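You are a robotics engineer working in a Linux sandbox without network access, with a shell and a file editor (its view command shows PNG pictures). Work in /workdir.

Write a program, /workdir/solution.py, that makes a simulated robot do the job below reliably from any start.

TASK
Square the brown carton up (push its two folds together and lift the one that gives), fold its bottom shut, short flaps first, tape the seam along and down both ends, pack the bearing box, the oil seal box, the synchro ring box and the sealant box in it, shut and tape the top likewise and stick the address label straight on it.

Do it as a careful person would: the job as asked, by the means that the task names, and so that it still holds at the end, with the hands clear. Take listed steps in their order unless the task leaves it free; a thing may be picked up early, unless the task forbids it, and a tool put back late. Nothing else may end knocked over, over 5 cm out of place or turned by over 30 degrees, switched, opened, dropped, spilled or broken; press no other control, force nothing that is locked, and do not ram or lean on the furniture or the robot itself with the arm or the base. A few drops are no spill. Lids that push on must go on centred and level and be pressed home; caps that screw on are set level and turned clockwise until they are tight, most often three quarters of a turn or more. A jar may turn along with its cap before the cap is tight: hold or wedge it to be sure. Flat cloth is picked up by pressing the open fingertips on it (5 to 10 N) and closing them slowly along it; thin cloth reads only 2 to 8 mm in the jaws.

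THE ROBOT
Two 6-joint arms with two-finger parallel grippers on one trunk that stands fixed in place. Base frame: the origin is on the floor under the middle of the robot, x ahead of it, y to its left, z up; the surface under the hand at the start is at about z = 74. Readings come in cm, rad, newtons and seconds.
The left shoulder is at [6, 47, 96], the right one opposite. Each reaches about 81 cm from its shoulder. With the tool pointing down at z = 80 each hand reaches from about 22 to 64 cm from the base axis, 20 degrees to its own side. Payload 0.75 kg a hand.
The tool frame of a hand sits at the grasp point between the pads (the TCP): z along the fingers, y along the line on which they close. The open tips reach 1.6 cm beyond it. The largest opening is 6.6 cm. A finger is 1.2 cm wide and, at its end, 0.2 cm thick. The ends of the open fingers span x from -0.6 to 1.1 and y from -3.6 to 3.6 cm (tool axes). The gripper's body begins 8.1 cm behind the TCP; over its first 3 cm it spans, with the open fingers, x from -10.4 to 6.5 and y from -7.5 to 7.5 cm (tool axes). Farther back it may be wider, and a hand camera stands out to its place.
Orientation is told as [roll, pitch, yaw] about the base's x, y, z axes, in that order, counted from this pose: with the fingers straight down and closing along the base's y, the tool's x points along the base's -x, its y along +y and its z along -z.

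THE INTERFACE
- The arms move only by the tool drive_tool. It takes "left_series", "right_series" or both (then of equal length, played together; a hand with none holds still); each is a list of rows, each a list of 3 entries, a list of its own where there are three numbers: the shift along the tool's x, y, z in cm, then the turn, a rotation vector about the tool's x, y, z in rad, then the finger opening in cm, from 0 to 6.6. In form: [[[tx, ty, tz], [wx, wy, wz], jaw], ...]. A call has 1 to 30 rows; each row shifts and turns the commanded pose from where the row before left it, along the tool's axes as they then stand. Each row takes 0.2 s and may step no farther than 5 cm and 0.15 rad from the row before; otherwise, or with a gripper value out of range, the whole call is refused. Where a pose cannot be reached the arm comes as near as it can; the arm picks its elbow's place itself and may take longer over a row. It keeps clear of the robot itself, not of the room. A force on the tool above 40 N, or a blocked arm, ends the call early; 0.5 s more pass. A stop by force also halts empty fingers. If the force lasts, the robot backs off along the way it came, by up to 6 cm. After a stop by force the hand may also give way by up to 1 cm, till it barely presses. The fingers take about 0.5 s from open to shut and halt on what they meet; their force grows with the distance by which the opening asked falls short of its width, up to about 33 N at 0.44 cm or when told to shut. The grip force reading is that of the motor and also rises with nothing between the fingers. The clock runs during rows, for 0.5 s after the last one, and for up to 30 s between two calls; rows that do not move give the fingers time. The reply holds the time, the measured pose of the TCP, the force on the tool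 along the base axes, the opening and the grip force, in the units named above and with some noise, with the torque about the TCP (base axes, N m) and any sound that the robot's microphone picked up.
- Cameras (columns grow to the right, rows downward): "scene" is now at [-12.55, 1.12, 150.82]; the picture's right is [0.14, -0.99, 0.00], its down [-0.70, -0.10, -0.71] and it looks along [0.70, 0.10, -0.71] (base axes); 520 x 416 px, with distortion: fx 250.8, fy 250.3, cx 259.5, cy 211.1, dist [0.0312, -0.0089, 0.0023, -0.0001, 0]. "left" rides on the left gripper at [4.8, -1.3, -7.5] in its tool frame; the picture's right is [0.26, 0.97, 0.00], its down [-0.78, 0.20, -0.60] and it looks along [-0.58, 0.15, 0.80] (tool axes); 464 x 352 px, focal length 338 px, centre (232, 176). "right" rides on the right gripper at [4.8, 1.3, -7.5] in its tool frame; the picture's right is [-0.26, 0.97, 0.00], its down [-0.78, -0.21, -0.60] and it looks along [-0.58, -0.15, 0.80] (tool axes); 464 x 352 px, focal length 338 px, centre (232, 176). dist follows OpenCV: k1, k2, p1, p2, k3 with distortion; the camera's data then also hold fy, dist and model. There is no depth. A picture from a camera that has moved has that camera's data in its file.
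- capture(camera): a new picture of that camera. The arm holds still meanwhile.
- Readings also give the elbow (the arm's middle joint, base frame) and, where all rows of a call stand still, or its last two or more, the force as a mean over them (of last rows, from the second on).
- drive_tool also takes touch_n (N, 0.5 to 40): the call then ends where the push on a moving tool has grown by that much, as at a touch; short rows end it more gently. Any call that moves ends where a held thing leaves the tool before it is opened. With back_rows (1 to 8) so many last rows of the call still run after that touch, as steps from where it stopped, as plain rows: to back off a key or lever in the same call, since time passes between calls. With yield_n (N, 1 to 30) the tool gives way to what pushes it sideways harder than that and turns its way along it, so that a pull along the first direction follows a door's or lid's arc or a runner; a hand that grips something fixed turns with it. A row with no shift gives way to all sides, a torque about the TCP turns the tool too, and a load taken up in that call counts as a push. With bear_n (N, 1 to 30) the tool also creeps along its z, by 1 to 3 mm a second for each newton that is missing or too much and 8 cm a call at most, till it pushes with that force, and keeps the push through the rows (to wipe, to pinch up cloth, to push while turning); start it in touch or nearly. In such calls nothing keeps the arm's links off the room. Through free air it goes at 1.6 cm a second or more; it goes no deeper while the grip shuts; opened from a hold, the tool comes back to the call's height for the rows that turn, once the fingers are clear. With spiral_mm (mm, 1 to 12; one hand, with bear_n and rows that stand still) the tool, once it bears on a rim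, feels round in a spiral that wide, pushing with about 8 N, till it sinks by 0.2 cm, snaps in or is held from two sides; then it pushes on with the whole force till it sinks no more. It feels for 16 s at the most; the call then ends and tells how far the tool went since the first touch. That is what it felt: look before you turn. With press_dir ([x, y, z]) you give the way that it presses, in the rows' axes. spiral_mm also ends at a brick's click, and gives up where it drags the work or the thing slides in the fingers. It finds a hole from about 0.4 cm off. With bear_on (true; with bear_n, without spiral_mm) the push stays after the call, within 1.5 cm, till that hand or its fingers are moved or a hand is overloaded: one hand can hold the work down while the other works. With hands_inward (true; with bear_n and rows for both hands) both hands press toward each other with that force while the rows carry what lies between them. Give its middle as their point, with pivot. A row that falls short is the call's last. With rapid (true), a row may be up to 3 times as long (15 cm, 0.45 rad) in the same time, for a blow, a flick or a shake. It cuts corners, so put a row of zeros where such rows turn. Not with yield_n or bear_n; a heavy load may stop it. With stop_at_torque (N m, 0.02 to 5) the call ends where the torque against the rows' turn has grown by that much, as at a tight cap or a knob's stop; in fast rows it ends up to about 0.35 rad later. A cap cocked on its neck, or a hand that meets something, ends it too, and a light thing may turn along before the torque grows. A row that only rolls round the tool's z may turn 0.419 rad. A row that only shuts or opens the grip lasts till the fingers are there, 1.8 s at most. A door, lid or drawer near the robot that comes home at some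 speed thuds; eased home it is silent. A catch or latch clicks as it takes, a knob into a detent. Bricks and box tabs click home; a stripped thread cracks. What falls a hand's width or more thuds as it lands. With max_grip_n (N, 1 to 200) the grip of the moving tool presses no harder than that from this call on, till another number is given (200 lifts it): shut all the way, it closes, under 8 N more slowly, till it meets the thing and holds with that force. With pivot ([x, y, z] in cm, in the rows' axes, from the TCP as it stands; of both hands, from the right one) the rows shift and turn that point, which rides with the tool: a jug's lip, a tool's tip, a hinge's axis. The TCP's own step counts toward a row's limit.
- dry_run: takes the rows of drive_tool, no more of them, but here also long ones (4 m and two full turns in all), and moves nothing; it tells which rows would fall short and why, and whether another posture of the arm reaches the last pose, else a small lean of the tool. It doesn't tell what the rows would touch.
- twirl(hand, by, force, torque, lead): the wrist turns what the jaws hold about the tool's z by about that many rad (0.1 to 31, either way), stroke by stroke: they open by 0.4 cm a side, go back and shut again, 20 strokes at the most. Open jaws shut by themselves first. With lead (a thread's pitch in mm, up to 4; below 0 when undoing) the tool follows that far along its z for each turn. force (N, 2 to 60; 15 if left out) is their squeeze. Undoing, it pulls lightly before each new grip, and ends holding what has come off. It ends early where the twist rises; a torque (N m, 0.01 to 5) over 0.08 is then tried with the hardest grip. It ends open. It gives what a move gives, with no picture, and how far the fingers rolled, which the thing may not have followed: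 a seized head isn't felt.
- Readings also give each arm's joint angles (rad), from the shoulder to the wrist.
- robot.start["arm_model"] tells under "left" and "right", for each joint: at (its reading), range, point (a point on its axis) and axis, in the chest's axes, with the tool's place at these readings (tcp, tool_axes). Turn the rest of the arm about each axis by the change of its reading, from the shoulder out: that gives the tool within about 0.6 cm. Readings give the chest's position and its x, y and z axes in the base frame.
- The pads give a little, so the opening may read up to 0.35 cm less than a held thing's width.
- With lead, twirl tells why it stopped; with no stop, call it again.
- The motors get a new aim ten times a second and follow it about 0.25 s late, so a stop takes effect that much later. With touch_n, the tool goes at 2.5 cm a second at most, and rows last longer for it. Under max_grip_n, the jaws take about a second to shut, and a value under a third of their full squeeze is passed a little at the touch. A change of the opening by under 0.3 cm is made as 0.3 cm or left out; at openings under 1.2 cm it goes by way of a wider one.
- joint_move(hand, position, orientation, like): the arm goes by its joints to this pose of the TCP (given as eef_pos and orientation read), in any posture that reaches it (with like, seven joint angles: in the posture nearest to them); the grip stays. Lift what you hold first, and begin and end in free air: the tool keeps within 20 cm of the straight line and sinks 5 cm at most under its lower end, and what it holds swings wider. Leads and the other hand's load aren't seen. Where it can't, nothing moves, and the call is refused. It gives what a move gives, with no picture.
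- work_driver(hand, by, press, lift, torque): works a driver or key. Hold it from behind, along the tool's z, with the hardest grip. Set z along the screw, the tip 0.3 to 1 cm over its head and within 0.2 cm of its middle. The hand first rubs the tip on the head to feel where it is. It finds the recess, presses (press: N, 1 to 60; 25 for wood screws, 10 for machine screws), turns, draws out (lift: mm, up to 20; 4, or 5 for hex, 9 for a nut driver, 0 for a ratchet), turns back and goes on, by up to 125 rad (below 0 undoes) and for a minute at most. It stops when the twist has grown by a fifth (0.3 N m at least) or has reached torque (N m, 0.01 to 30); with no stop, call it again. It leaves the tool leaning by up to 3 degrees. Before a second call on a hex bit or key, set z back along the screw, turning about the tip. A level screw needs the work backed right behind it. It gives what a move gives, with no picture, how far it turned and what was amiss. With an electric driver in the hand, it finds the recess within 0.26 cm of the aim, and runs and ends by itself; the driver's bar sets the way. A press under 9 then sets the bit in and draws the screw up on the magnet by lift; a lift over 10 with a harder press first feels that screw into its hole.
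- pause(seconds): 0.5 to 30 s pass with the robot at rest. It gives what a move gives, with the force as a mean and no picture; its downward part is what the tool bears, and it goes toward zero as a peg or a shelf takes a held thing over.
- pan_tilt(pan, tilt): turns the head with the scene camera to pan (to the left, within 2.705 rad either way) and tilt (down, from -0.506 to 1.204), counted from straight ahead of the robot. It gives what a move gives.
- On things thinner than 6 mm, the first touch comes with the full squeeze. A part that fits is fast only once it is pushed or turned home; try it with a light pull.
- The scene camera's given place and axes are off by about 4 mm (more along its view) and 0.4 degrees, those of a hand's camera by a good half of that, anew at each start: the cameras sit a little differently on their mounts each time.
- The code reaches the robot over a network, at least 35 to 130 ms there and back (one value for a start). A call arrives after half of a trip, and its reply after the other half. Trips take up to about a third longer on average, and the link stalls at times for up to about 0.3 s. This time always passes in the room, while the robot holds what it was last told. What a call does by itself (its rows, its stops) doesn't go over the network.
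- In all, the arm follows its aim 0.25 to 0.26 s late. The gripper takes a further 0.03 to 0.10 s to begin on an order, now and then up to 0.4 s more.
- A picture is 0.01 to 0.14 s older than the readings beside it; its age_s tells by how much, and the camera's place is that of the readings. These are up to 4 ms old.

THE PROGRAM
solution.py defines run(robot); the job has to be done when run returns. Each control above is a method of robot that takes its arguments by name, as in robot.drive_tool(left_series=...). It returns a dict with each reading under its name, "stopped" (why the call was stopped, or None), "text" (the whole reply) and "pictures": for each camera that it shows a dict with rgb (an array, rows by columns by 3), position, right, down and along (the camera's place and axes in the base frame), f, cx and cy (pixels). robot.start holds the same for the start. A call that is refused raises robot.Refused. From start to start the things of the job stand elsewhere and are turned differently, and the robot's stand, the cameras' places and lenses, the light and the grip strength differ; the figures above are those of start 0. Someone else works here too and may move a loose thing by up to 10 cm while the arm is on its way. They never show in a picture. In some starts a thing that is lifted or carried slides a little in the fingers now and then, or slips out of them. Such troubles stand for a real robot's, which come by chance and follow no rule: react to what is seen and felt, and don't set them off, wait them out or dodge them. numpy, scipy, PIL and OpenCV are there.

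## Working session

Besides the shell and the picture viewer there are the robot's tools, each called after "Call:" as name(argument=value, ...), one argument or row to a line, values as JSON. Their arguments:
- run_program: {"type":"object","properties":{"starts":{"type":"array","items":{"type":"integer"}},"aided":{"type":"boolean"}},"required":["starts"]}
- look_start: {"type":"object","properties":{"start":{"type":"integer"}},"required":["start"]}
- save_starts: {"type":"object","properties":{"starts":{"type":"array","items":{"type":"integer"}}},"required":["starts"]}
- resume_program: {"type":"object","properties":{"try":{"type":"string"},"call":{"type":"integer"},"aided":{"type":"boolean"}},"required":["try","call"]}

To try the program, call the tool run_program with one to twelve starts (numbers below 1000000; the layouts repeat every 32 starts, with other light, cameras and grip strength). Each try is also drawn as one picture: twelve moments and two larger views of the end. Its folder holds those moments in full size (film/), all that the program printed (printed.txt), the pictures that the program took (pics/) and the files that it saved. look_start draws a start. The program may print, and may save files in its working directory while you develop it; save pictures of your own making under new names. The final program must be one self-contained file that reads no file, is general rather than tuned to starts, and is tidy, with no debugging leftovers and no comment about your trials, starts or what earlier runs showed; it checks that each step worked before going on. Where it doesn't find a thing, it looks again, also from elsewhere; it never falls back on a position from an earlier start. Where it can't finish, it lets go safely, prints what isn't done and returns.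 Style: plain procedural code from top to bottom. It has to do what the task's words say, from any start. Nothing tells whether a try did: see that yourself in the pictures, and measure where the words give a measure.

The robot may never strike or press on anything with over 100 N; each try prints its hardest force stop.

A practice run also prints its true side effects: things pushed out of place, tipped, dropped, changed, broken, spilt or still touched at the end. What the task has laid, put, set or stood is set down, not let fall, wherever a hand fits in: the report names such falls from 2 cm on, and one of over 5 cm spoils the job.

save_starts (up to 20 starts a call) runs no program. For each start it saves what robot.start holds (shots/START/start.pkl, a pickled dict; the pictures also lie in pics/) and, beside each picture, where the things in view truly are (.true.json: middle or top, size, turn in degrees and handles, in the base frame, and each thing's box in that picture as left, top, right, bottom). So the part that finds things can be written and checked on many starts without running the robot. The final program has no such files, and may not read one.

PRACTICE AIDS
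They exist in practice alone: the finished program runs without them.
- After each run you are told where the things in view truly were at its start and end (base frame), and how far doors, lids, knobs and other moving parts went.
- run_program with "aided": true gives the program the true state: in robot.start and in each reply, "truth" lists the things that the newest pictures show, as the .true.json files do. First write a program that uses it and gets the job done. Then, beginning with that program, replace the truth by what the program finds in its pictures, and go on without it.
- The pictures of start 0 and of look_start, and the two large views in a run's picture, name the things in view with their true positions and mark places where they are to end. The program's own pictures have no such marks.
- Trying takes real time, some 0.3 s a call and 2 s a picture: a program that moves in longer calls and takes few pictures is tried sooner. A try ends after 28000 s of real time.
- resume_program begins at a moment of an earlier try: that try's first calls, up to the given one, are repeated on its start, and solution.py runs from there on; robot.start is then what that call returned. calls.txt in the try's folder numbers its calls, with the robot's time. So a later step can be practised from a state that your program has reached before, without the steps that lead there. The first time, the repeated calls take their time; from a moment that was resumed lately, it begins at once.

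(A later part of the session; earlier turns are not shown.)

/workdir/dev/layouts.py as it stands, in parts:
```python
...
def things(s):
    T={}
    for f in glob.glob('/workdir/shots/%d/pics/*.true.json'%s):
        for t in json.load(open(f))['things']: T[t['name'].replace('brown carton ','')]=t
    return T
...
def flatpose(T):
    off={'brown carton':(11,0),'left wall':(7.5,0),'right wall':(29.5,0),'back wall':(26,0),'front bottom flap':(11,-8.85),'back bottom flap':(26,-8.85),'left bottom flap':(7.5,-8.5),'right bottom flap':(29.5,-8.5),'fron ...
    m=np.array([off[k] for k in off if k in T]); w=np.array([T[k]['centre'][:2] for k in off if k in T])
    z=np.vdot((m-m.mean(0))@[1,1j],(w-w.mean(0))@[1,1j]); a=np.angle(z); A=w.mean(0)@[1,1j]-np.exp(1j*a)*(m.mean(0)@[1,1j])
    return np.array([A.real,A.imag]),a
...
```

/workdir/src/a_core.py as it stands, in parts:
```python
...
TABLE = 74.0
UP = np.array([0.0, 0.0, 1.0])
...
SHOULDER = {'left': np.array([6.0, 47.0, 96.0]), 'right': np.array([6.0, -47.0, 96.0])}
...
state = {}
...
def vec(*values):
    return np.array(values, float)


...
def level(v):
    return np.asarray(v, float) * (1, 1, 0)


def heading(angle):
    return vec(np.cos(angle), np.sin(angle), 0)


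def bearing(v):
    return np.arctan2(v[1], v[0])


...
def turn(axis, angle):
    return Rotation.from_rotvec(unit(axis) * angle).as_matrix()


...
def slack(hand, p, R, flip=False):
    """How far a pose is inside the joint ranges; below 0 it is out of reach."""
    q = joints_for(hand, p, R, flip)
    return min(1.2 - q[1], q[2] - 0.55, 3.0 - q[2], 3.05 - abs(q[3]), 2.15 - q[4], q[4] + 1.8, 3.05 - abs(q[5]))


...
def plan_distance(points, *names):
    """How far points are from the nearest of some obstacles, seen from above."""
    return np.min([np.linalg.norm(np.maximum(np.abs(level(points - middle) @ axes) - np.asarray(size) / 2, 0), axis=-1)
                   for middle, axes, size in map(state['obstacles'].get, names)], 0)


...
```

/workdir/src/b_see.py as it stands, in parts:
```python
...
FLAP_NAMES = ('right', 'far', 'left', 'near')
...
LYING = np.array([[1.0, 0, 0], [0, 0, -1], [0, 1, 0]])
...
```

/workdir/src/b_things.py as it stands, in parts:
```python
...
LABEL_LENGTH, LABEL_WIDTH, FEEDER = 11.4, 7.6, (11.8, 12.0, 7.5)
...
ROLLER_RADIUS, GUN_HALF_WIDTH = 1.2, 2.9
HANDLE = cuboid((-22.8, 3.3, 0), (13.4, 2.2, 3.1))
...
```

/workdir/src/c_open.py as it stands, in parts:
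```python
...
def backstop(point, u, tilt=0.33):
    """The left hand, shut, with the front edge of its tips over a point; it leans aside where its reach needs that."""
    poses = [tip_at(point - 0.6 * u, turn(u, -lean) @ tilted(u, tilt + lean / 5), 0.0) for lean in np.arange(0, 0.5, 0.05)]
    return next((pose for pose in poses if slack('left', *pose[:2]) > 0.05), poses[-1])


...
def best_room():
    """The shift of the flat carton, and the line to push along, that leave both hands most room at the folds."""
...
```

```bash
cd /workdir && cat src/b_see.py && cat src/b_things.py
```

```text
# ---------------------------------------------------------------- pictures
# Things are found by fitting models of them, made of flat four-cornered faces, to the edges in a picture.

HEAD_PAN, HEAD_TILT = -0.1, 0.85
# A colour's bounds: weights for log(red / green) and log(green / blue), and the least weighted sum
COLOURS = {'red': ((1, -0.55, 0.25), (1, 0, 0.3)),
           'orange': ((0, 1, 0.6), (1, 0, 0.33)),
           'yellow': ((-1.8, 1, 0.2), (1, 0.1, 0.0)),
           'green': ((-1, 0, 0.12), (0, 1, -0.03)),
           'blue': ((0, -1, 0.16), (-1, 0, 0.05))}


def project(picture, points):
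    d = (np.asarray(points) - picture['position']) @ np.array([picture[k] for k in ('right', 'down', 'along')]).T
    x, y = d[..., 0] / np.maximum(d[..., 2], 0.1), d[..., 1] / np.maximum(d[..., 2], 0.1)
    if 'dist' in picture:
        k1, k2, p1, p2, k3 = picture['dist']
        r2 = np.minimum(x * x + y * y, 3.0)
        s = 1 + r2 * (k1 + r2 * (k2 + r2 * k3))
        x, y = x * s + 2 * p1 * x * y + p2 * (r2 + 2 * x * x), y * s + p1 * (r2 + 2 * y * y) + 2 * p2 * x * y
    return np.stack([picture['cx'] + picture['f'] * x, picture['cy'] + picture.get('fy', picture['f']) * y], -1)


def pixels_per_cm(picture, point):
    return picture['f'] / max(1.0, (point - picture['position']) @ picture['along'])


def sample(image, pixels):
    rows = pixels.astype(np.float32).reshape(-1, pixels.shape[-2], 2)
    return cv2.remap(image, rows, None, cv2.INTER_LINEAR).reshape(pixels.shape[:-1] + image.shape[2:])


def turn_head(pan):
    state['reply'] = state['robot'].pan_tilt(pan=pan, tilt=HEAD_TILT)


def remounted(picture, error):
    """The picture's data with its camera shifted and turned by a small error, given in the camera's axes."""
    axes = np.array([picture[k] for k in ('right', 'down', 'along')])
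    right, down, along = Rotation.from_rotvec(error[3:]).as_matrix().T @ axes
    return dict(picture, position=picture['position'] + error[:3] @ axes, right=right, down=down, along=along)


def look(camera='scene'):
    """A new picture, with its colours and its edges. An edge is a vector at twice the angle of its normal."""
    picture = state['robot'].capture(camera=camera)['pictures'][camera]
    picture = remounted(picture, state['camera error'] * (camera == 'scene'))
    rgb = picture['rgb'] * np.float32(state['white balance'][camera])
    smooth = cv2.GaussianBlur(rgb, (0, 0), 0.7)
    picture['hsv'] = cv2.cvtColor(smooth / 255, cv2.COLOR_RGB2HSV)
    picture['chroma'] = -np.diff(np.log(smooth + 6), axis=2)
    shades = cv2.transform(np.log(rgb + 12), np.float32([[0.33, 0.33, 0.33], [2, -2, 0], [1, 0.5, -1.5]]))
    shades = cv2.GaussianBlur(shades, (0, 0), 0.8)
    gx, gy = (cv2.Sobel(shades, -1, a, 1 - a, scale=1 / 8) for a in (1, 0))
    edges = np.dstack([(gx * gx - gy * gy).sum(2), 2 * (gx * gy).sum(2)])
    strength = np.hypot(edges[..., 0], edges[..., 1])
    edges /= (cv2.dilate(strength, np.ones((3, 3))) + 3 * np.median(strength[::3, ::3]))[..., None]
    picture['clear'] = np.ones(rgb.shape[:2], np.float32)
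    if camera == 'scene':
        for hand in HANDS:
            centres, radii = arm_balls(hand, joints(hand))
            for centre, radius in zip(centres[0], radii):
                pixel = tuple(int(a) for a in np.clip(project(picture, centre), -999, 999))
                cv2.circle(picture['clear'], pixel, int(radius * pixels_per_cm(picture, centre) + 0.5), 0, -1)
        dark = (picture['hsv'][..., 1] < 0.2) & (picture['hsv'][..., 2] < 0.6)
        picture['clear'][cv2.dilate(dark.astype(np.uint8), np.ones((5, 5))) == 0] = 1
    picture['edges'] = {0: edges * picture['clear'][..., None]}
    return picture


def coloured(picture, colour):
    first, second = (picture['chroma'] @ np.float32(bound[:2]) > bound[2] for bound in COLOURS[colour])
    return (first & second).astype(np.uint8)


def whitish(picture):
    hsv = picture['hsv']
    return ((hsv[..., 1] < 0.25) & (hsv[..., 2] > 0.85 * np.percentile(hsv[::2, ::2, 2], 99))).astype(np.uint8)


def cuboid(middle, size):
    """The six faces of an upright box, its top last."""
    square = vec((-1, -1), (1, -1), (1, 1), (-1, 1))
    faces = [np.roll(np.c_[square, [side] * 4], axis, 1) for axis in (1, 2, 0) for side in (-1, 1)]
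    return np.asarray(middle) + np.array(faces) * np.asarray(size) / 2


def line(p, q, count):
    """The outline of a straight edge."""
    return np.linspace(p, q, 2 * count + 1)[1::2], np.tile(np.subtract(q, p) / count, (count, 1))


def circle(middle, radius, count=24):
    """The outline of a level circle."""
    angles = np.linspace(0, 2 * np.pi, count, endpoint=False)
    ring = np.stack([np.cos(angles), np.sin(angles), 0 * angles], 1) * radius
    return middle + ring, np.cross(UP, ring) * 2 * np.pi / count


def joined(outlines):
    return [np.concatenate(part) for part in zip(*outlines)]


def outline(faces, eye, step=1.0):
    """Points along the edges of faces that an eye sees, each with the piece of edge that it stands for."""
    starts, sides = faces.reshape(-1, 3), (np.roll(faces, -1, 1) - faces).reshape(-1, 3)
    _, once = np.unique(np.round(2 * starts + sides, 1) + 0.0, axis=0, return_index=True)
    starts, sides = starts[once], sides[once]
    counts = np.ceil(np.linalg.norm(sides, axis=1) / step).astype(int)
    index = np.repeat(np.arange(len(sides)), counts)
    pieces = sides[index] / counts[index, None]
    points = starts[index] + pieces * (np.arange(len(index)) - (np.cumsum(counts) - counts)[index] + 0.5)[:, None]
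    rays = (eye - points) / np.linalg.norm(eye - points, axis=1, keepdims=True)
    a, b = faces[:, 1] - faces[:, 0], faces[:, 3] - faces[:, 0]
    into_face = np.linalg.inv(np.stack([a, b, np.cross(a, b)], 2))
    origin = (points - faces[:, :1]) @ into_face.transpose(0, 2, 1)
    way = rays @ into_face.transpose(0, 2, 1)
    distance = -origin[..., 2] / np.where(np.abs(way[..., 2]) < 1e-9, 1e-9, way[..., 2])
    hit = origin[..., :2] + distance[..., None] * way[..., :2]
    seen = ~((distance > 0.2) & (np.abs(hit - 0.5).max(2) < 0.5)).any(0)
    return points[seen], pieces[seen]


def rigid(faces, step=1.0):
    return lambda eye: outline(faces, eye, step)


def agreement(picture, points, pieces, blur=0, shifts=np.zeros((1, 3))):
    """For each shift of an outline, how many pixels of it lie on edges; also how many pixels of it are in view."""
    blur = round(2 * blur) / 2 if blur > 0.6 else 0
    if blur not in picture['edges']:
        picture['edges'][blur] = cv2.GaussianBlur(picture['edges'][0], (0, 0), blur)
    pixels = project(picture, points)
    dx, dy = (project(picture, points + pieces) - pixels).T
    length = np.hypot(dx, dy) + 1e-6
    wanted = np.stack([dy * dy - dx * dx, -2 * dx * dy], 1) / length[:, None]
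    found = sample(picture['edges'][blur], project(picture, points + shifts[:, None]))
    return found.reshape(len(shifts), -1) @ wanted.ravel(), length @ sample(picture['clear'], pixels) + 1e-6


def fit_place(picture, model, middle, yaw, reach, swing, step=1.0):
    """Slide and turn a model, up to reach and swing from a guess, to where it fits the edges best.
    model(eye) gives its outline in its own axes. Returns the middle, the yaw and the share of outline found."""
    def search(middle, yaws, reach, step):
        steps = np.arange(-round(reach / step), round(reach / step) + 1) * step
        shifts = np.stack(np.meshgrid(steps, steps, [0.0]), -1).reshape(-1, 3)
        found = []
        for i, angle in enumerate(yaws):
            Q = turn(UP, angle)
            if i == 0 or step == first_step:
                points, pieces = model((picture['position'] - middle) @ Q)
            every = 2 if len(shifts) > 100 else 1
            on_edges, in_view = agreement(picture, middle + points[::every] @ Q.T, pieces[::every] @ Q.T,
                                          0.6 * step * pixels_per_cm(picture, middle), shifts)
            found.append((on_edges.max() / in_view, middle + shifts[on_edges.argmax()], angle))
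        return sorted(found, key=lambda entry: -entry[0])

    first_step = step
    radius = np.linalg.norm(level(model(picture['position'] - middle)[0]), axis=1).max()
    count = np.ceil(swing * radius / (1.5 * step))
    results = []
    for share, middle, yaw in search(middle, yaw + np.linspace(-swing, swing, int(2 * count + 1)), reach, step)[:3]:
        for step in first_step * vec(0.45, 0.25, 0.1):
            share, middle, yaw = search(middle, yaw + vec(0, -1.6, 1.6) * step / radius, 2 * step, step)[0]
        results.append((middle, yaw, share))
    return max(results, key=lambda result: result[2])


def fit_edges(picture, model, guess, spread, blurs):
    """The parameters, within about their spread of a guess, for which the outline model(parameters) lies best on
    the edges; also the share of it that is found."""
    def cost(x, blur):
        on_edges, in_view = agreement(picture, *model(guess + x * spread), blur)
        return 0.003 * x @ x - on_edges[0] / in_view

    x = np.zeros(len(guess))
    for blur in blurs:
        simplex = x + 0.7 * blur / blurs[0] * (np.eye(len(x) + 1)[:, 1:] - 0.3)
        fit = optimize.minimize(cost, x, (blur,), 'Nelder-Mead', options=dict(initial_simplex=simplex, maxfev=60, xatol=0.02))
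        x = fit.x
    return guess + x * spread, -fit.fun


def fit_silhouette(picture, rim, corners, guess, spread):
    """The parameters for which the hull of corners(parameters) passes through the rim pixels, and by how many
    pixels it misses them. Spread tells how far each parameter is likely to be from the guess."""
    def misses(parameters):
        pixels = project(picture, corners(parameters))
        hull = pixels[cv2.convexHull(pixels.astype(np.float32), returnPoints=False)[:, 0]]
        sides = np.roll(hull, -1, 0) - hull
        normals = sides[:, ::-1] * (1, -1) / (np.linalg.norm(sides, axis=1, keepdims=True) + 1e-9)
        return np.r_[(rim @ normals.T - (hull * normals).sum(1)).max(1), 3 * (parameters - guess) / spread]

    parameters = guess
    for loss, scale in (('soft_l1', 5.0), ('cauchy', 1.5)):
        fit = optimize.least_squares(misses, parameters, loss=loss, f_scale=scale, x_scale=spread, max_nfev=15, ftol=1e-3)
        parameters = fit.x
    return parameters, np.median(np.abs(fit.fun))


def patches(picture, mask, z, region, bridge, area):
    """The middles of a mask's patches of about an area, seen on a level plane within a region (x, y, reach).
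    Gaps narrower than the bridge don't part a patch."""
    step = 0.3
    steps = np.arange(-region[2], region[2], step)
    grid = np.stack(np.broadcast_arrays(region[0] + steps[:, None], region[1] + steps, z), -1)
    plan = (sample(mask.astype(np.float32), project(picture, grid)) > 0.5).astype(np.uint8)
    count, labels = cv2.connectedComponents(cv2.dilate(plan, np.ones((int(bridge / step) | 1,) * 2)))
    found = []
    for label in np.flatnonzero(np.bincount(labels[plan > 0], minlength=count) > 12):
        hull = cv2.moments(cv2.convexHull(np.argwhere((labels == label) & (plan > 0)).astype(np.float32)))
        if 0.25 * area < hull['m00'] * step ** 2 < 2.5 * area:
            found.append(grid[0, 0] + step * vec(hull['m10'], hull['m01'], 0) / hull['m00'])
    return found


def share_in(picture, mask, points):
    """The share of points, of those in view, that fall in a mask."""
    pixels = project(picture, points).reshape(-1, 2)
    clear = sample(picture['clear'], pixels)
    return sample(mask.astype(np.float32), pixels) @ clear / (clear.sum() + 1e-6)


def calibrate():
    """Find how the scene camera sits on its mount from where it sees the feet of the robot's own arms."""
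    state['camera error'] = np.zeros(6)
    picture = look()
    base = np.array([(x, y, BASE_TOP) for x in range(2, 16) for y in range(-30, 30)])
    grey = np.median(sample(picture['rgb'], project(picture, base)), 0) / BASE_COLOUR
    state['white balance']['scene'] = grey.mean() / grey
    steps = np.arange(-1.8, 1.8, 0.07)
    shifts = np.stack(np.meshgrid(steps, steps, [0.0]), -1).reshape(-1, 3)
    feet, seen = [], []
    for side in (1, -1):
        ends = np.insert(ARM_FOOT.reshape(-1, 2, 2) * (1, side), 2, BASE_TOP, axis=2)
        points, pieces = joined(line(p, q, 10) for p, q in ends)
        on_edges, in_view = agreement(picture, points, pieces, 1.0, shifts)
        if in_view > 40 and on_edges.max() > 0.25 * in_view:
            feet.append(points.mean(0))
            seen.append(project(picture, feet[-1] + shifts[on_edges.argmax()]))
    if feet:
        spread = vec(0.2, 0.2, 0.3, 0.004, 0.004, 0.004)
        state['camera error'] = optimize.least_squares(
            lambda error: np.r_[(project(remounted(picture, error), feet) - seen).ravel() / 0.35, error / spread],
            np.zeros(6), x_scale=spread).x


def seek(what, finder, free_hands=HANDS):
    """Look for a thing with the scene camera; failing that, take the free hands away and look from other sides."""
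    for pan in (None, HEAD_PAN + 0.35, HEAD_PAN - 0.35, HEAD_PAN):
        if pan is not None:
            for hand in free_hands:
                park(hand)
            turn_head(pan)
        found = finder(look())
        if found is not None:
            if pan not in (None, HEAD_PAN):
                turn_head(HEAD_PAN)
            return found
    raise Failed('%s is nowhere to be seen' % what)


# ---------------------------------------------------------------- seeing the carton
# state['carton'] tells where and how the carton is expected: the place on the table under its middle, its yaw, its
# attitude and its shape. The shape, in degrees, is the angle between the walls, the fold of each of the four upper
# flaps, and the fold of the lower ones.

FLAP_NAMES = ('right', 'far', 'left', 'near')
STANDING = np.eye(3)
LYING = np.array([[1.0, 0, 0], [0, 0, -1], [0, 1, 0]])
ON_END = np.array([[0.0, 0, -1], [0, 1, 0], [1, 0, 0]])


def carton_faces(carton):
    """The walls and flaps, each wall followed by its two flaps, around the carton's place and along its yaw."""
    a, b = (LENGTH + CARD) * heading(0), WIDTH * heading(np.radians(carton['walls'])) + vec(0, CARD, 0)
    corners = np.array([-a - b, a - b, a + b, b - a]) / 2
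    faces = []
    for i, name in enumerate(FLAP_NAMES):
        p, q = corners[i], corners[(i + 1) % 4]
        along, height = unit(q - p), HEIGHT / 2 - CARD * (i % 2)
        faces.append([p - height * UP, q - height * UP, q + height * UP, p + height * UP])
        for end, angle in ((1, np.radians(carton[name])), (-1, np.radians(carton['lower']))):
            hinge = np.array([p + 0.3 * along, q - 0.3 * along]) + end * (height + CARD / 2 * np.sin(angle)) * UP
            width = FLAP * (end * np.cos(angle) * UP + np.sin(angle) * vec(-along[1], along[0], 0))
            faces.append([hinge[0], hinge[1], hinge[1] + width, hinge[0] + width])
    faces = np.array(faces) @ carton['attitude'].T
    return faces + (0.1 - faces[..., 2].min()) * UP


def fit_carton(picture, carton, ranges, reach, swing):
    """Fit the carton's place and yaw, and those angles of its shape that have ranges to be sought in."""
    def merit(trial):
        faces = trial['place'] + carton_faces(trial) @ turn(UP, trial['yaw']).T
        on_edges, in_view = agreement(picture, *outline(faces, picture['position'], 1.5))
        return on_edges[0] - 0.2 * in_view

    for step in (1.0, 0.5):
        place, yaw, share = fit_place(picture, rigid(carton_faces(carton), 1.5), carton['place'], carton['yaw'],
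                                      reach, swing, step)
        carton = dict(carton, place=place, yaw=yaw, share=share)
        for name, (low, high) in ranges.items():
            angles = np.arange(low, high + 1, 3.0) if step == 1 else np.clip(carton[name] + vec(-3, -1.5, 0, 1.5, 3), low, high)
            carton = max((dict(carton, **{name: angle}) for angle in angles), key=merit)
        reach, swing = 1.0, 0.04
    return carton


def find_carton(picture, ranges, reach=11.0, swing=0.45):
    """The carton as expected, or moved by up to reach and swing; or None."""
    expected = state['carton']
    guesses = [expected]
    if 'walls' in ranges:
        guesses += [dict(expected, walls=angle) for angle in np.arange(ranges['walls'][0] + 2, ranges['walls'][1], 16)
                    if abs(angle - expected['walls']) > 10]
    best = fit_carton(picture, expected, ranges, 2.0, 0.08)
    for guess in guesses:
        if best['share'] > 0.38 and guess is not expected:
            break
        best = max(best, fit_carton(picture, guess, ranges, reach, swing), key=lambda fit: fit['share'] + 0.02 * (fit is best))
    #D saw(best, ranges)
    return best if best['share'] > 0.27 else None


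def note_carton(carton):
    state['carton'] = carton
    corners, Q = carton_faces(carton).reshape(-1, 3), turn(UP, carton['yaw'])
    state['obstacles']['carton'] = (carton['place'] + Q @ (corners.max(0) + corners.min(0)) / 2, Q, np.ptp(corners, axis=0) + 1)


def expect_carton(**changes):
    note_carton(dict(state['carton'], **changes))


def see_carton(free_hands=(), **ranges):
    note_carton(seek('the carton', lambda picture: find_carton(picture, ranges), free_hands))


def confirm_carton():
    """Look once more before touching the carton, as someone may have moved it meanwhile."""
    before = state['carton']
    see_carton()
    if np.linalg.norm(state['carton']['place'] - before['place']) + 10 * abs(state['carton']['yaw'] - before['yaw']) > 1.5:
        raise Again('the carton has been moved')
    note_carton(before)


def carton_pose():
    """The middle of the carton's walls, and the level direction of its yaw."""
    carton = state['carton']
    return carton['place'] + carton_faces(carton)[::3, :, 2].mean() * UP, heading(carton['yaw'])


# ---------------------------------------------------------------- seeing the other things

# For each box: its colour and size, where it goes along the carton, and how high what it lies on there is
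BOXES = {'bearing box': ('blue', (5.2, 5.2, 2.2), -6.3, 0.0),
         'oil seal box': ('yellow', (5.5, 5.5, 2.0), 0.0, 0.0),
         'synchro ring box': ('green', (5.6, 5.6, 3.0), 6.5, 0.0),
         'sealant box': ('red', (11.5, 3.4, 2.8), -3.0, 2.2)}
BOARD = (20.0, 26.0, 0.9)
LABEL_LENGTH, LABEL_WIDTH, FEEDER = 11.4, 7.6, (11.8, 12.0, 7.5)
# The tape gun's frame has its origin in the roller, x from the handle toward the roller and z along the roller.
ROLLER_RADIUS, GUN_HALF_WIDTH = 1.2, 2.9
HANDLE = cuboid((-22.8, 3.3, 0), (13.4, 2.2, 3.1))
ROLL = vec(-10.7, 6.05, 0)


def find_box(picture, name, region, floor=TABLE + BOARD[2]):
    """The middle of a box's top and its yaw, or None."""
    colour, size = BOXES[name][:2]
    mask = coloured(picture, colour)
    with_print = mask | cv2.dilate(mask, np.ones((9, 9))) & (picture['hsv'][..., 1] < 0.18)
    found = []
    for spot in patches(picture, mask, floor + size[2] / 2, region, 3.6, 45):
        spot = (patches(picture, with_print, spot[2], (*spot[:2], size[0] / 2 + 3), 3.6, 45) + [spot])[0]
        middle, yaw, share = fit_place(picture, rigid(cuboid(size[2] / 2 * UP, size)), level(spot) + floor * UP, 0.0, 0.3,
                                       np.pi / (4 if size[0] == size[1] else 2), 0.3)
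        inside, around = (middle + outline(cuboid(size[2] / 2 * UP, np.add(size, margin)), picture['position'] - middle)[0]
                          @ turn(UP, yaw).T for margin in (-0.8, 4.0))
        found.append((share + share_in(picture, with_print, inside) - 2 * share_in(picture, mask, around),
                      middle + size[2] * UP, yaw))
    best = max(found, key=lambda entry: entry[0], default=(0,))
    #D if DBGV: print(name, [(round(f[0],2), f[1][:2].round()) for f in found])
    return best[1:] if best[0] > 0.35 else None


def find_board(picture, tops):
    """The board that the boxes lie on."""
    middle = level(np.mean(tops, 0)) + TABLE * UP
    return fit_place(picture, rigid(cuboid(BOARD[2] / 2 * UP, BOARD)[-1:]), middle, 0.0, 3.0, np.pi / 2)[:2]


def find_gun(picture, region):
    """The roller's middle and the axes of the gun as it lies on the table, or None."""
    def model(eye):
        return joined((outline(HANDLE - ROLL, eye), circle(2.65 * UP, 5.35), circle(2.65 * UP, 3.6),
                       circle(2.65 * UP - ROLL, ROLLER_RADIUS, 8)))

    red, orange = coloured(picture, 'red'), coloured(picture, 'orange')
    for hub in patches(picture, red, TABLE + 5.5, region, 0, 40):
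        if share_in(picture, orange, circle(hub, 4.5)[0]) > 0.5:
            middle, yaw, share = fit_place(picture, model, level(hub) + (TABLE + GUN_HALF_WIDTH) * UP, 0.0, 2.0, 0.9, 0.7)
            G = turn(UP, yaw)
            #D if DBGV: print('gun', share, share_in(picture, red, middle + (0.8 * HANDLE[-1] + 0.2 * HANDLE[-1].mean(0) - ROLL) @ G.T))
            if share > 0.25:
                return middle - G @ ROLL, G
    return None


def grip_on_gun(hold):
    """The hand's pose in the gun's frame. A hold is the TCP's distance from the roller, and how far the handle at
    the TCP and the roller lie beyond the TCP along the fingers."""
    swing = np.arcsin(np.clip((hold[2] - hold[1]) / hold[0], -0.9, 0.9))
    return vec(-hold[0], 3.3, hold[1]), (turn((0, 1, 0), swing) @ POINTING_DOWN).T


def held_gun(hold):
    """The roller's middle and the gun's axes for a hold, as the right hand stands."""
    (p, R), (grip, axes) = measured('right'), grip_on_gun(hold)
    G = R @ axes.T
    return p - G @ grip, G


def fit_hold(picture, points, pieces, hold, spread, blurs):
    """Fit a hold, and the gun's twist between the pads, to a picture of an outline of the gun."""
    p, R = measured('right')

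    def model(trial):
        grip, axes = grip_on_gun(trial)
        G = R @ turn(UP, trial[3]) @ axes.T
        return p + (points - grip) @ G.T, pieces @ G.T

    found, share = fit_edges(picture, model, np.r_[hold, 0.0], spread, blurs)
    return found[:3], share


def see_handle(hold):
    """The hold on the gun as the hand's camera sees it, and the share of the handle's outline that is found."""
    corners = [vec(-16.1, 3.3 + side * 1.05, 1.5) for side in (-1, 1)]
    edges = joined([line(*corners, 12)] + [line(corner - vec(7, 0, 0), corner, 20) for corner in corners])
    return fit_hold(look('right'), *edges, hold, vec(0.7, 0.7, 2.0, 0.04), (10, 4, 1.5))


def see_held_gun(hold):
    """The hold on the gun as the scene camera sees it, edge on, and the share of its outline that is found."""
    picture = look()
    roller, G = held_gun(hold)
    edges = [outline(HANDLE, (picture['position'] - roller) @ G), line((0.8, -0.9, -2.4), (0.8, -0.9, 2.4), 8)]
    for side in (-2.4, 2.4):
        edges += [line((0, -1.2, side), (-6, 1, side), 8), line((-7, 2, side), (-13, 1, side), 8)]
    return max((fit_hold(picture, *joined(edges), hold + vec(0, 0, aside), vec(0.8, 0.8, 1.5, 0.002), (2.5, 1.0))
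                for aside in (-2.5, 0, 2.5)), key=lambda fit: fit[1])


def see_box_closely(hand, name, top, yaw):
    """The middle of a box's top and its yaw as a hand's camera sees it from close by, or None."""
    picture = look(hand)
    colour, size = BOXES[name][:2]
    body = cuboid(-size[2] / 2 * UP, size)[-2:].reshape(-1, 3)
    corners = lambda place, margin=0.0: place[:3] + (body + margin * level(np.sign(body))) @ turn(UP, place[3]).T
    near = np.zeros(picture['rgb'].shape[:2], np.uint8)
    cv2.fillConvexPoly(near, cv2.convexHull(project(picture, corners(np.r_[top, yaw], 2.5)).astype(np.int32)), 1)
    mask = cv2.morphologyEx(coloured(picture, colour) & near, cv2.MORPH_OPEN, np.ones((5, 5)))
    if mask.sum() < 3 * pixels_per_cm(picture, top) ** 2:
        return None
    cv2.fillConvexPoly(near, cv2.convexHull(cv2.findNonZero(mask)), 2)
    rim = np.argwhere((near == 2) & ndimage.binary_dilation(near < 2) & (cv2.dilate(mask, np.ones((5, 5))) > 0))[::4, ::-1]
    place, miss = fit_silhouette(picture, rim, corners, np.r_[top, yaw], vec(2, 2, 0.5, 0.3))
    #D if DBGV: print('close', name, place - np.r_[top, yaw], 'miss %.1f' % miss, len(rim))
    return (place[:3], place[3]) if miss < 4 else None


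def find_label(picture, z, region, yaw=0.0):
    """The middle of the label, lying level at a height, and the direction of its length; or None."""
    white, face = whitish(picture), cuboid((0, 0, 0), (LABEL_LENGTH, LABEL_WIDTH, 0))[-1:]
    found = []
    for spot in patches(picture, white, z, region, 1.2, 86):
        middle, angle, share = fit_place(picture, rigid(face, 0.7), spot, yaw, 2.0, 0.7, 0.5)
        inside, around = (middle + outline(face * scale, picture['position'])[0] @ turn(UP, angle).T for scale in (0.85, 1.3))
        found.append((share + share_in(picture, white, inside) - 2 * share_in(picture, white, around), middle, heading(angle)))
    best = max(found, key=lambda entry: entry[0], default=(0,))
    #D if DBGV: print('label', [(round(f[0],2), f[1][:2].round()) for f in found])
    return best[1:] if best[0] > 0.7 else None


def see_gun(free_hands=HANDS):
    roller, G = state['gun'] = seek('the tape gun', lambda picture: find_gun(picture, (50, -48, 30)), free_hands)
    state['obstacles']['gun'] = (roller + G @ vec(-7.4, 5.1, 0), G, (17.2, 12.6, 2 * GUN_HALF_WIDTH))
    state['obstacles']['handle'] = (roller + G @ HANDLE.mean((0, 1)), G, np.ptp(HANDLE, axis=(0, 1)))


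def see_label():
    middle, along = state['label'] = seek('the label', lambda picture: find_label(picture, TABLE + FEEDER[2], (63, 6, 28)))
    state['obstacles']['feeder'] = (middle + 2.6 * along - FEEDER[2] / 2 * UP, turn(UP, bearing(along)), FEEDER)


def loose_box(picture, name):
    """The middle of a box's top and its yaw, on the board or on the table; or None."""
    found = find_box(picture, name, (44, 6, 38))
    if found and 'board' in state['obstacles'] and plan_distance(found[0], 'board') > 1:
        found = find_box(picture, name, (*found[0][:2], 10), TABLE)
    inside = found and np.abs((found[0] - state['carton']['place']) @ turn(UP, state['carton']['yaw']))[:2] < (12, 8.5)
    return None if found is None or inside.all() else found


def see_box(name):
    return seek('the ' + name, lambda picture: loose_box(picture, name))


def survey():
    """Take the arms out of view and find everything."""
    for hand in HANDS:
        park(hand)
    turn_head(HEAD_PAN)
    calibrate()
    state['carton'] = dict.fromkeys(FLAP_NAMES + ('lower',), 0.0)
    state['carton'].update(walls=2.0, attitude=LYING, place=vec(43, -22, TABLE), yaw=-1.5)
    note_carton(seek('the carton', lambda picture: find_carton(picture, {}, 20.0, 0.75)))
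    see_gun()
    see_label()
    picture = look()
    tops = [(loose_box(picture, name) or see_box(name))[0] for name in BOXES]
    middle, yaw = find_board(picture, tops)
    state['obstacles']['board'] = (middle + 2 * UP, turn(UP, yaw), BOARD[:2] + (4.0,))
    #D print('gun', state['obstacles']['gun'][0], 'label', state['label'][0], 'board', middle, np.degrees(yaw).round())
```

```bash
cd /workdir && cat src/z_dbg.py && cat src/h_job.py && cat dev/mk.sh && cat dev/lib.py dev/layouts.py && cat dev/mont.py
```

```text
# ================= development aids
import pickle, copy, glob, os, sys, time, warnings
warnings.simplefilter('ignore')
np.set_printoptions(precision=2, suppress=True, linewidth=190, legacy='1.25')
Rot = Rotation
DBG = {'n': 0, 'log': {}, 'calls': [], 'marks': {}, 'truth': {}}
DBGV = False
FROM = ()
FIRST, LAST = 0, 99
class Proxy:
    def __init__(s, r): s.r = r; s.start = r.start; s.Refused = r.Refused
    def __getattr__(s, name):
        f = getattr(s.r, name)
        def g(**k):
            try: out = f(**k)
            except s.Refused as e:
                DBG['n'] += 1; print('REFUSED', name, str(e)[:200]); raise
            DBG['n'] += 1
            if out.get('stopped'): print('#%d STOP' % DBG['n'], name, out['stopped'][:110])
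            if 'out of reach' in out['text']: print('#%d OUT OF REACH' % DBG['n'], [l[:150] for l in out['text'].split('\n') if 'out of reach' in l])
            snd = [l[:100] for l in out['text'].split('\n') if 'sound' in l]
            if snd: print('#%d' % DBG['n'], snd)
            DBG['calls'].append((DBG['n'], name, copy.deepcopy(state.get('aim')), {a: b for a, b in k.items() if 'series' not in a}, {a: b for a, b in out.items() if a != 'pictures'}))
            if 'truth' in out: DBG['truth'] = {t['name'].replace('brown carton ', ''): t for t in out['truth']}
            if name == 'capture': mark()
            return out
        return g
def mark(tag=''):
    DBG['log'][DBG['n']] = copy.deepcopy({k: ({a: b for a, b in v.items() if a != 'pictures'} if k == 'reply' else v) for k, v in state.items() if k != 'robot'})
    if tag: DBG['marks'][tag] = DBG['n']; print('MARK', tag, 'call', DBG['n'], 't %.0f' % state['reply'].get('clock', 0), 'cpu %.0f' % time.process_time())
def force(h):
    r = state['reply']; return np.array(r.get(h + '_mean force', r[h + '_contact_force']), float)
def rep(tag, *hands):
    mark()
    for h in hands or HANDS:
        p, R = measured(h); a, Ra = state['goal'][h]
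        print('#%d %s %s tip' % (DBG['n'], tag, h[0]), tip(h).round(1), 'miss', (p - a).round(1), np.degrees(rotvec(R @ Ra.T)).round(0), 'trim', state['trim'][h][:3].round(1), 'F', force(h).round(0), 'gap', gap(h), 'q', joints(h).round(1))
def true_carton(T):
    th = None
    for k in ('left wall', 'right wall'):
        if k in T: th = np.radians(T[k]['now'])
    if 'back wall' in T: th = np.radians(180 - T['back wall']['now'])
    if th is None: th = np.pi / 2
    X, Y, Z = np.eye(3); e = vec(np.cos(th), 0, np.sin(th)); ne = vec(-np.sin(th), 0, np.cos(th))
    mid = {'front': (11 * X - .175 * Z, -X, 5.05), 'right': (22 * X + 7.5 * e - .175 * ne, -e, 4.68), 'back': (11 * X + 15 * e + .175 * Z, X, 5.05), 'left': (7.5 * e + .175 * ne, e, 4.68)}
    m, w = [], []
    for n, (c, ax, d) in mid.items():
        for end, sg in (('bottom', -1), ('top', 1)):
            t = T.get('%s %s flap' % (n, end))
            if t: m += [c + sg * d * Y, c + sg * d * Y - sg * 6 * ax]; w += [vec(*t['pivot']), vec(*t['pivot']) + 6 * vec(*t['axis'])]
        t = T.get(n + ' wall')
        if t: m += [c, c - 6 * Y]; w += [vec(*t['centre']), vec(*t['centre']) + 6 * vec(*t['axis'])]
    assert len(m) > 2
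    m, w = np.array(m), np.array(w)
    R = Rot.align_vectors(w - w.mean(0), m - m.mean(0))[0].as_matrix()
    o = w.mean(0) - R @ m.mean(0)
    return o, R, th
def true_line():
    T = DBG['truth']
    try: o, R, th = true_carton(T)
    except Exception as e: return 'no truth'
    c = o + R @ vec(11 + 7.5 * np.cos(th), 0, 7.5 * np.sin(th))
    return 'c %s yaw %.0f up %.0f/%.0f th %.0f ' % (c.round(1), np.degrees(bearing(R[:, 0])), np.degrees(np.arcsin(R[2, 0])), np.degrees(np.arcsin(R[2, 1])), np.degrees(th)) + ' '.join('%s%s%.0f' % (k[0], k.split()[1][0].upper(), t['now']) for k, t in sorted(T.items()) if 'flap' in k and abs(t['now']) > 1.5)
def brief(tag='', *hands):
    mark(); print('#%d' % DBG['n'], tag, true_line(), *['%s %s' % (h[0], tip(h).round(1)) for h in hands])
def saw(c, ranges):
    print('#%d SAW' % DBG['n'], c['place'][:2].round(1), 'yaw %.0f share %.2f' % (np.degrees(c['yaw']), c['share']), *['%s %.0f' % (k, c[k]) for k in ranges], '|', true_line())
def tape_st(tag):
    top, f = carton_pose(); top = top + 5.4 * UP
    T = DBG['truth']; B = np.stack([f, np.cross(UP, f), UP]); p, R = measured('right'); o, Gm = held_gun(state['hold'])
    true = ''
    if 'red tape gun' in T:
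        t = T['red tape gun']; d = vec(*t['centre']) - vec(*t['handles'][0])
        G = Rot.align_vectors([d, Gm[:, 1]], [vec(9.35, 1.7, 0), vec(0, 1, 0)], weights=[1, 10])[0].as_matrix()
        true = (B @ (vec(*t['centre']) + G @ vec(14.15, -5.05, 0) - top)).round(1)
    mark(); print('#%d' % DBG['n'], tag, 'nom', (B @ (o - top)).round(1), 'true', true, 'trim', state['trim']['right'][:3].round(1), 'gap', gap('right'), 'hold', state['hold'].round(1), true_line())
def true_of(name):
    t = DBG['truth'].get(name); return t and (t['centre'], t['yaw'], t.get('tilt'))
real_run = main = run
def run(robot):
    robot = Proxy(robot)
    out = sys.stdout; sys.stdout = open('out.txt', 'w', buffering=1)
    try:
        if FROM:
            begin(robot)
            d = glob.glob('/workdir/runs/%03d_start%d' % FROM[:2])[0]
            old = pickle.load(open(d + '/log.pkl', 'rb'))
            state.update(old['log'][FROM[2]]); DBG['n'] = FROM[2]
            DBG['log'] = {k: v for k, v in old['log'].items() if k <= FROM[2]}
            if 'left_eef_pos' in robot.start: state['reply'] = robot.start
            globals()['begin'] = lambda robot: None
            main(robot)
        else: real_run(robot)
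    except Failed as e: print('FAILED', e)
    except Exception:
        import traceback; print('CRASH', traceback.format_exc()[-900:])
    finally:
        mark(); pickle.dump(DBG, open('log.pkl', 'wb')); sys.stdout.close(); sys.stdout = out
        print(open('out.txt').read().split('\n')[-2][:200])


# ---------------------------------------------------------------- the job

def let_go(hand):
    """Set down what a hand holds, and lift the hand."""
    restart(hand, measured(hand))
    if state['jaw'][hand] == 0 and gap(hand) > 0.2:
        for _ in range(30):
            height = measured(hand)[0][2]
            if move(6, **{hand: shifted(hand, -1.2 * UP)}) or measured(hand)[0][2] - state['goal'][hand][0][2] > 1.0 \
                    and height - measured(hand)[0][2] < 0.3:
                break
        set_jaw(hand, OPEN)
        restart(hand, measured(hand))
    p, R = measured(hand)
    lift = max((z for z in range(2, 12, 2) if slack(hand, p + z * UP, R, joints(hand)[4] < 0) > 0 and p[2] + z < 112), default=0)
    move(8, **{hand: (p + lift * UP, R)})


def persist(step, *arguments, hands=HANDS):
    """Do a step, beginning it anew with free hands where it hasn't worked."""
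    for tries_left in (3, 2, 1, 0):
        try:
            return step(*arguments)
        except Again as trouble:
            if not tries_left:
                raise
            print('Once more, as', trouble)
            for hand in hands:
                let_go(hand)


def turn_over():
    persist(tip_on_end)
    persist(set_upright)


def run(robot):
    steps = [('finding the things', survey),
             ('squaring the carton up', square_up),
             ('standing it bottom up', stand_up),
             ('shutting and taping its bottom', shut_and_tape),
             ('turning it over', turn_over),
             ('opening its top', splay_long_flaps),
             *(('packing the ' + name, pack, name) for name in BOXES),
             ('setting it ready for shutting', slide_to_work_place),
             ('shutting and taping its top', shut_and_tape),
             ('putting the label on', put_label_on),
             ('pressing the label down', press_label)]
    begin(robot)
    for done, (what, *step) in enumerate(steps):
        #D if done < FIRST: continue
        #D if done > LAST: return print('ENDED EARLY as asked')
        try:
            #D mark('%d %s' % (done, what))
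            persist(*step)
        except (Failed, robot.Refused) as trouble:
            for hand in HANDS:
                let_go(hand)
            print('Stopped, as %s. Not done: %s.' % (trouble, ', '.join(step[0] for step in steps[done:])))
            return
    print('The job is done.')
#!/bin/bash
# mk.sh [< body]  -> solution.py (debug build) from src/*.py;  final.sh strips the '#D ' lines
cd /workdir; { cat src/*.py | sed 's/^\( *\)#D /\1/'; [ -t 0 ] || cat; } > solution.py; python3 -m py_compile solution.py && rm -rf __pycache__
import glob,re
for f in sorted(glob.glob('/workdir/src/*.py')): exec(compile(re.sub(r'(?m)^( *)#D ',r'\1',open(f).read()) if globals().get('WITH_D') else open(f).read(),f,'exec'))
import json,glob,numpy as np
def things(s):
    T={}
    for f in glob.glob('/workdir/shots/%d/pics/*.true.json'%s):
        for t in json.load(open(f))['things']: T[t['name'].replace('brown carton ','')]=t
    return T
def rect(c,yaw,sx,sy):
    a=np.radians(yaw); u=np.array([np.cos(a),np.sin(a)]); v=np.array([-u[1],u[0]])
    return np.array([c[:2]+i*sx/2*u+j*sy/2*v for i,j in ((-1,-1),(1,-1),(1,1),(-1,1))])

def flatpose(T):
    off={'brown carton':(11,0),'left wall':(7.5,0),'right wall':(29.5,0),'back wall':(26,0),'front bottom flap':(11,-8.85),'back bottom flap':(26,-8.85),'left bottom flap':(7.5,-8.5),'right bottom flap':(29.5,-8.5),'front top flap':(11,8.85),'back top flap':(26,8.85),'left top flap':(7.5,8.5),'right top flap':(29.5,8.5)}
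    m=np.array([off[k] for k in off if k in T]); w=np.array([T[k]['centre'][:2] for k in off if k in T])
    z=np.vdot((m-m.mean(0))@[1,1j],(w-w.mean(0))@[1,1j]); a=np.angle(z); A=w.mean(0)@[1,1j]-np.exp(1j*a)*(m.mean(0)@[1,1j])
    return np.array([A.real,A.imag]),a
if __name__=='__main__':
  for s in range(32):
    T=things(s); A,a=flatpose(T); u=np.array([np.cos(a),np.sin(a)])
    b=T.get('order board'); g=T.get('red tape gun')
    print(s,'A',A.round(),'yaw %.0f'%np.degrees(a),'dL %.0f'%np.hypot(*(A-[6,47])),'C',(A+37*u).round(),'B',b and (np.round(b['centre'][:2]),b['yaw']),'G',g and (np.round(g['centre'][:2]),g['yaw']),'lab',np.round(T.get('address label',{}).get('centre',[0,0])[:2]))
import sys,glob
from PIL import Image,ImageDraw
# usage: mont.py cols scale files...   (hand pictures are turned upright with env ROT=1)
import os
cols=int(sys.argv[1]); sc=float(sys.argv[2]); fs=sys.argv[3:]
ims=[]
crop=os.environ.get('CROP')
for f in fs:
    im=Image.open(f).convert('RGB')
    if os.environ.get('ROT') and ('left' in f or 'right' in f): im=im.rotate(180)
    if crop and ('scene' in f or 'film' in f): im=im.crop(tuple(map(int,crop.split(','))))
    s=sc*(float(os.environ.get('SS',1)) if ('scene' in f or 'film' in f) else 1)
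    im=im.resize((int(im.width*s),int(im.height*s)),Image.LANCZOS)
    ImageDraw.Draw(im).text((3,3),os.path.basename(f)[:-4],fill=(255,0,255))
    ims.append(im)
w=max(i.width for i in ims);h=max(i.height for i in ims)
rows=(len(ims)+cols-1)//cols
W=Image.new('RGB',(w*min(cols,len(ims)),h*rows))
for k,im in enumerate(ims): W.paste(im,((k%cols)*w,(k//cols)*h))
W.save(os.environ.get('OUT','/workdir/pics/a.png')); print(W.size)
```

```bash
cd /workdir && cat > /tmp/br.py <<'E'
import sys; sys.path.insert(0,'/workdir/dev')
WITH_D=False
exec(open('/workdir/dev/lib.py').read())
from layouts import *
for s in range(32):
    T=things(s); A,a=flatpose(T); u=heading(a); A=np.r_[A,TABLE]
    state['obstacles']={}
    state['carton']=dict.fromkeys(FLAP_NAMES+('lower',),0.0); state['carton'].update(walls=2.0,attitude=LYING,place=A+18.5*u,yaw=a)
    g=T['red tape gun']; G=turn(UP,np.radians(g['yaw'])); roller=vec(*g['centre'])+G@vec(14.15,-5.05,0)
    state['obstacles']['gun'] = (roller + G @ vec(-7.4, 5.1, 0), G, (17.2, 12.6, 2 * GUN_HALF_WIDTH))
    state['obstacles']['handle'] = (roller + G @ HANDLE.mean((0, 1)), G, np.ptp(HANDLE, axis=(0, 1)))
    b=T['order board']; state['obstacles']['board']=(vec(*b['centre']),turn(UP,np.radians(b['yaw'])),(20,26,4))
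    l=T['address label']; al=heading(np.radians(l['yaw']))
    if al[0]<0: al=-al
    state['obstacles']['feeder']=(vec(*l['centre'])+2.6*al,turn(UP,bearing(al)),FEEDER)
    sh,aside=best_room()
    A2=A+sh+aside*np.cross(UP,u)
    print(s,'A',A[:2].round(),'yaw %.0f'%np.degrees(a),'shift',sh[:2],aside,'dL %.1f'%np.linalg.norm(level(A2-SHOULDER['left'])),'slack %.2f'%slack('left',*backstop(A2,u)[:2]),'gun %.1f'%plan_distance(A2+37*u,'gun','handle'),'board %.1f'%plan_distance(A2,'board'))
E
python3 /tmp/br.py 2>&1 | tail -34
```

```text
Traceback (most recent call last):
  File "/tmp/br.py", line 9, in <module>
    g=T['red tape gun']; G=turn(UP,np.radians(g['yaw'])); roller=vec(*g['centre'])+G@vec(14.15,-5.05,0)
      ~^^^^^^^^^^^^^^^^
KeyError: 'red tape gun'
```

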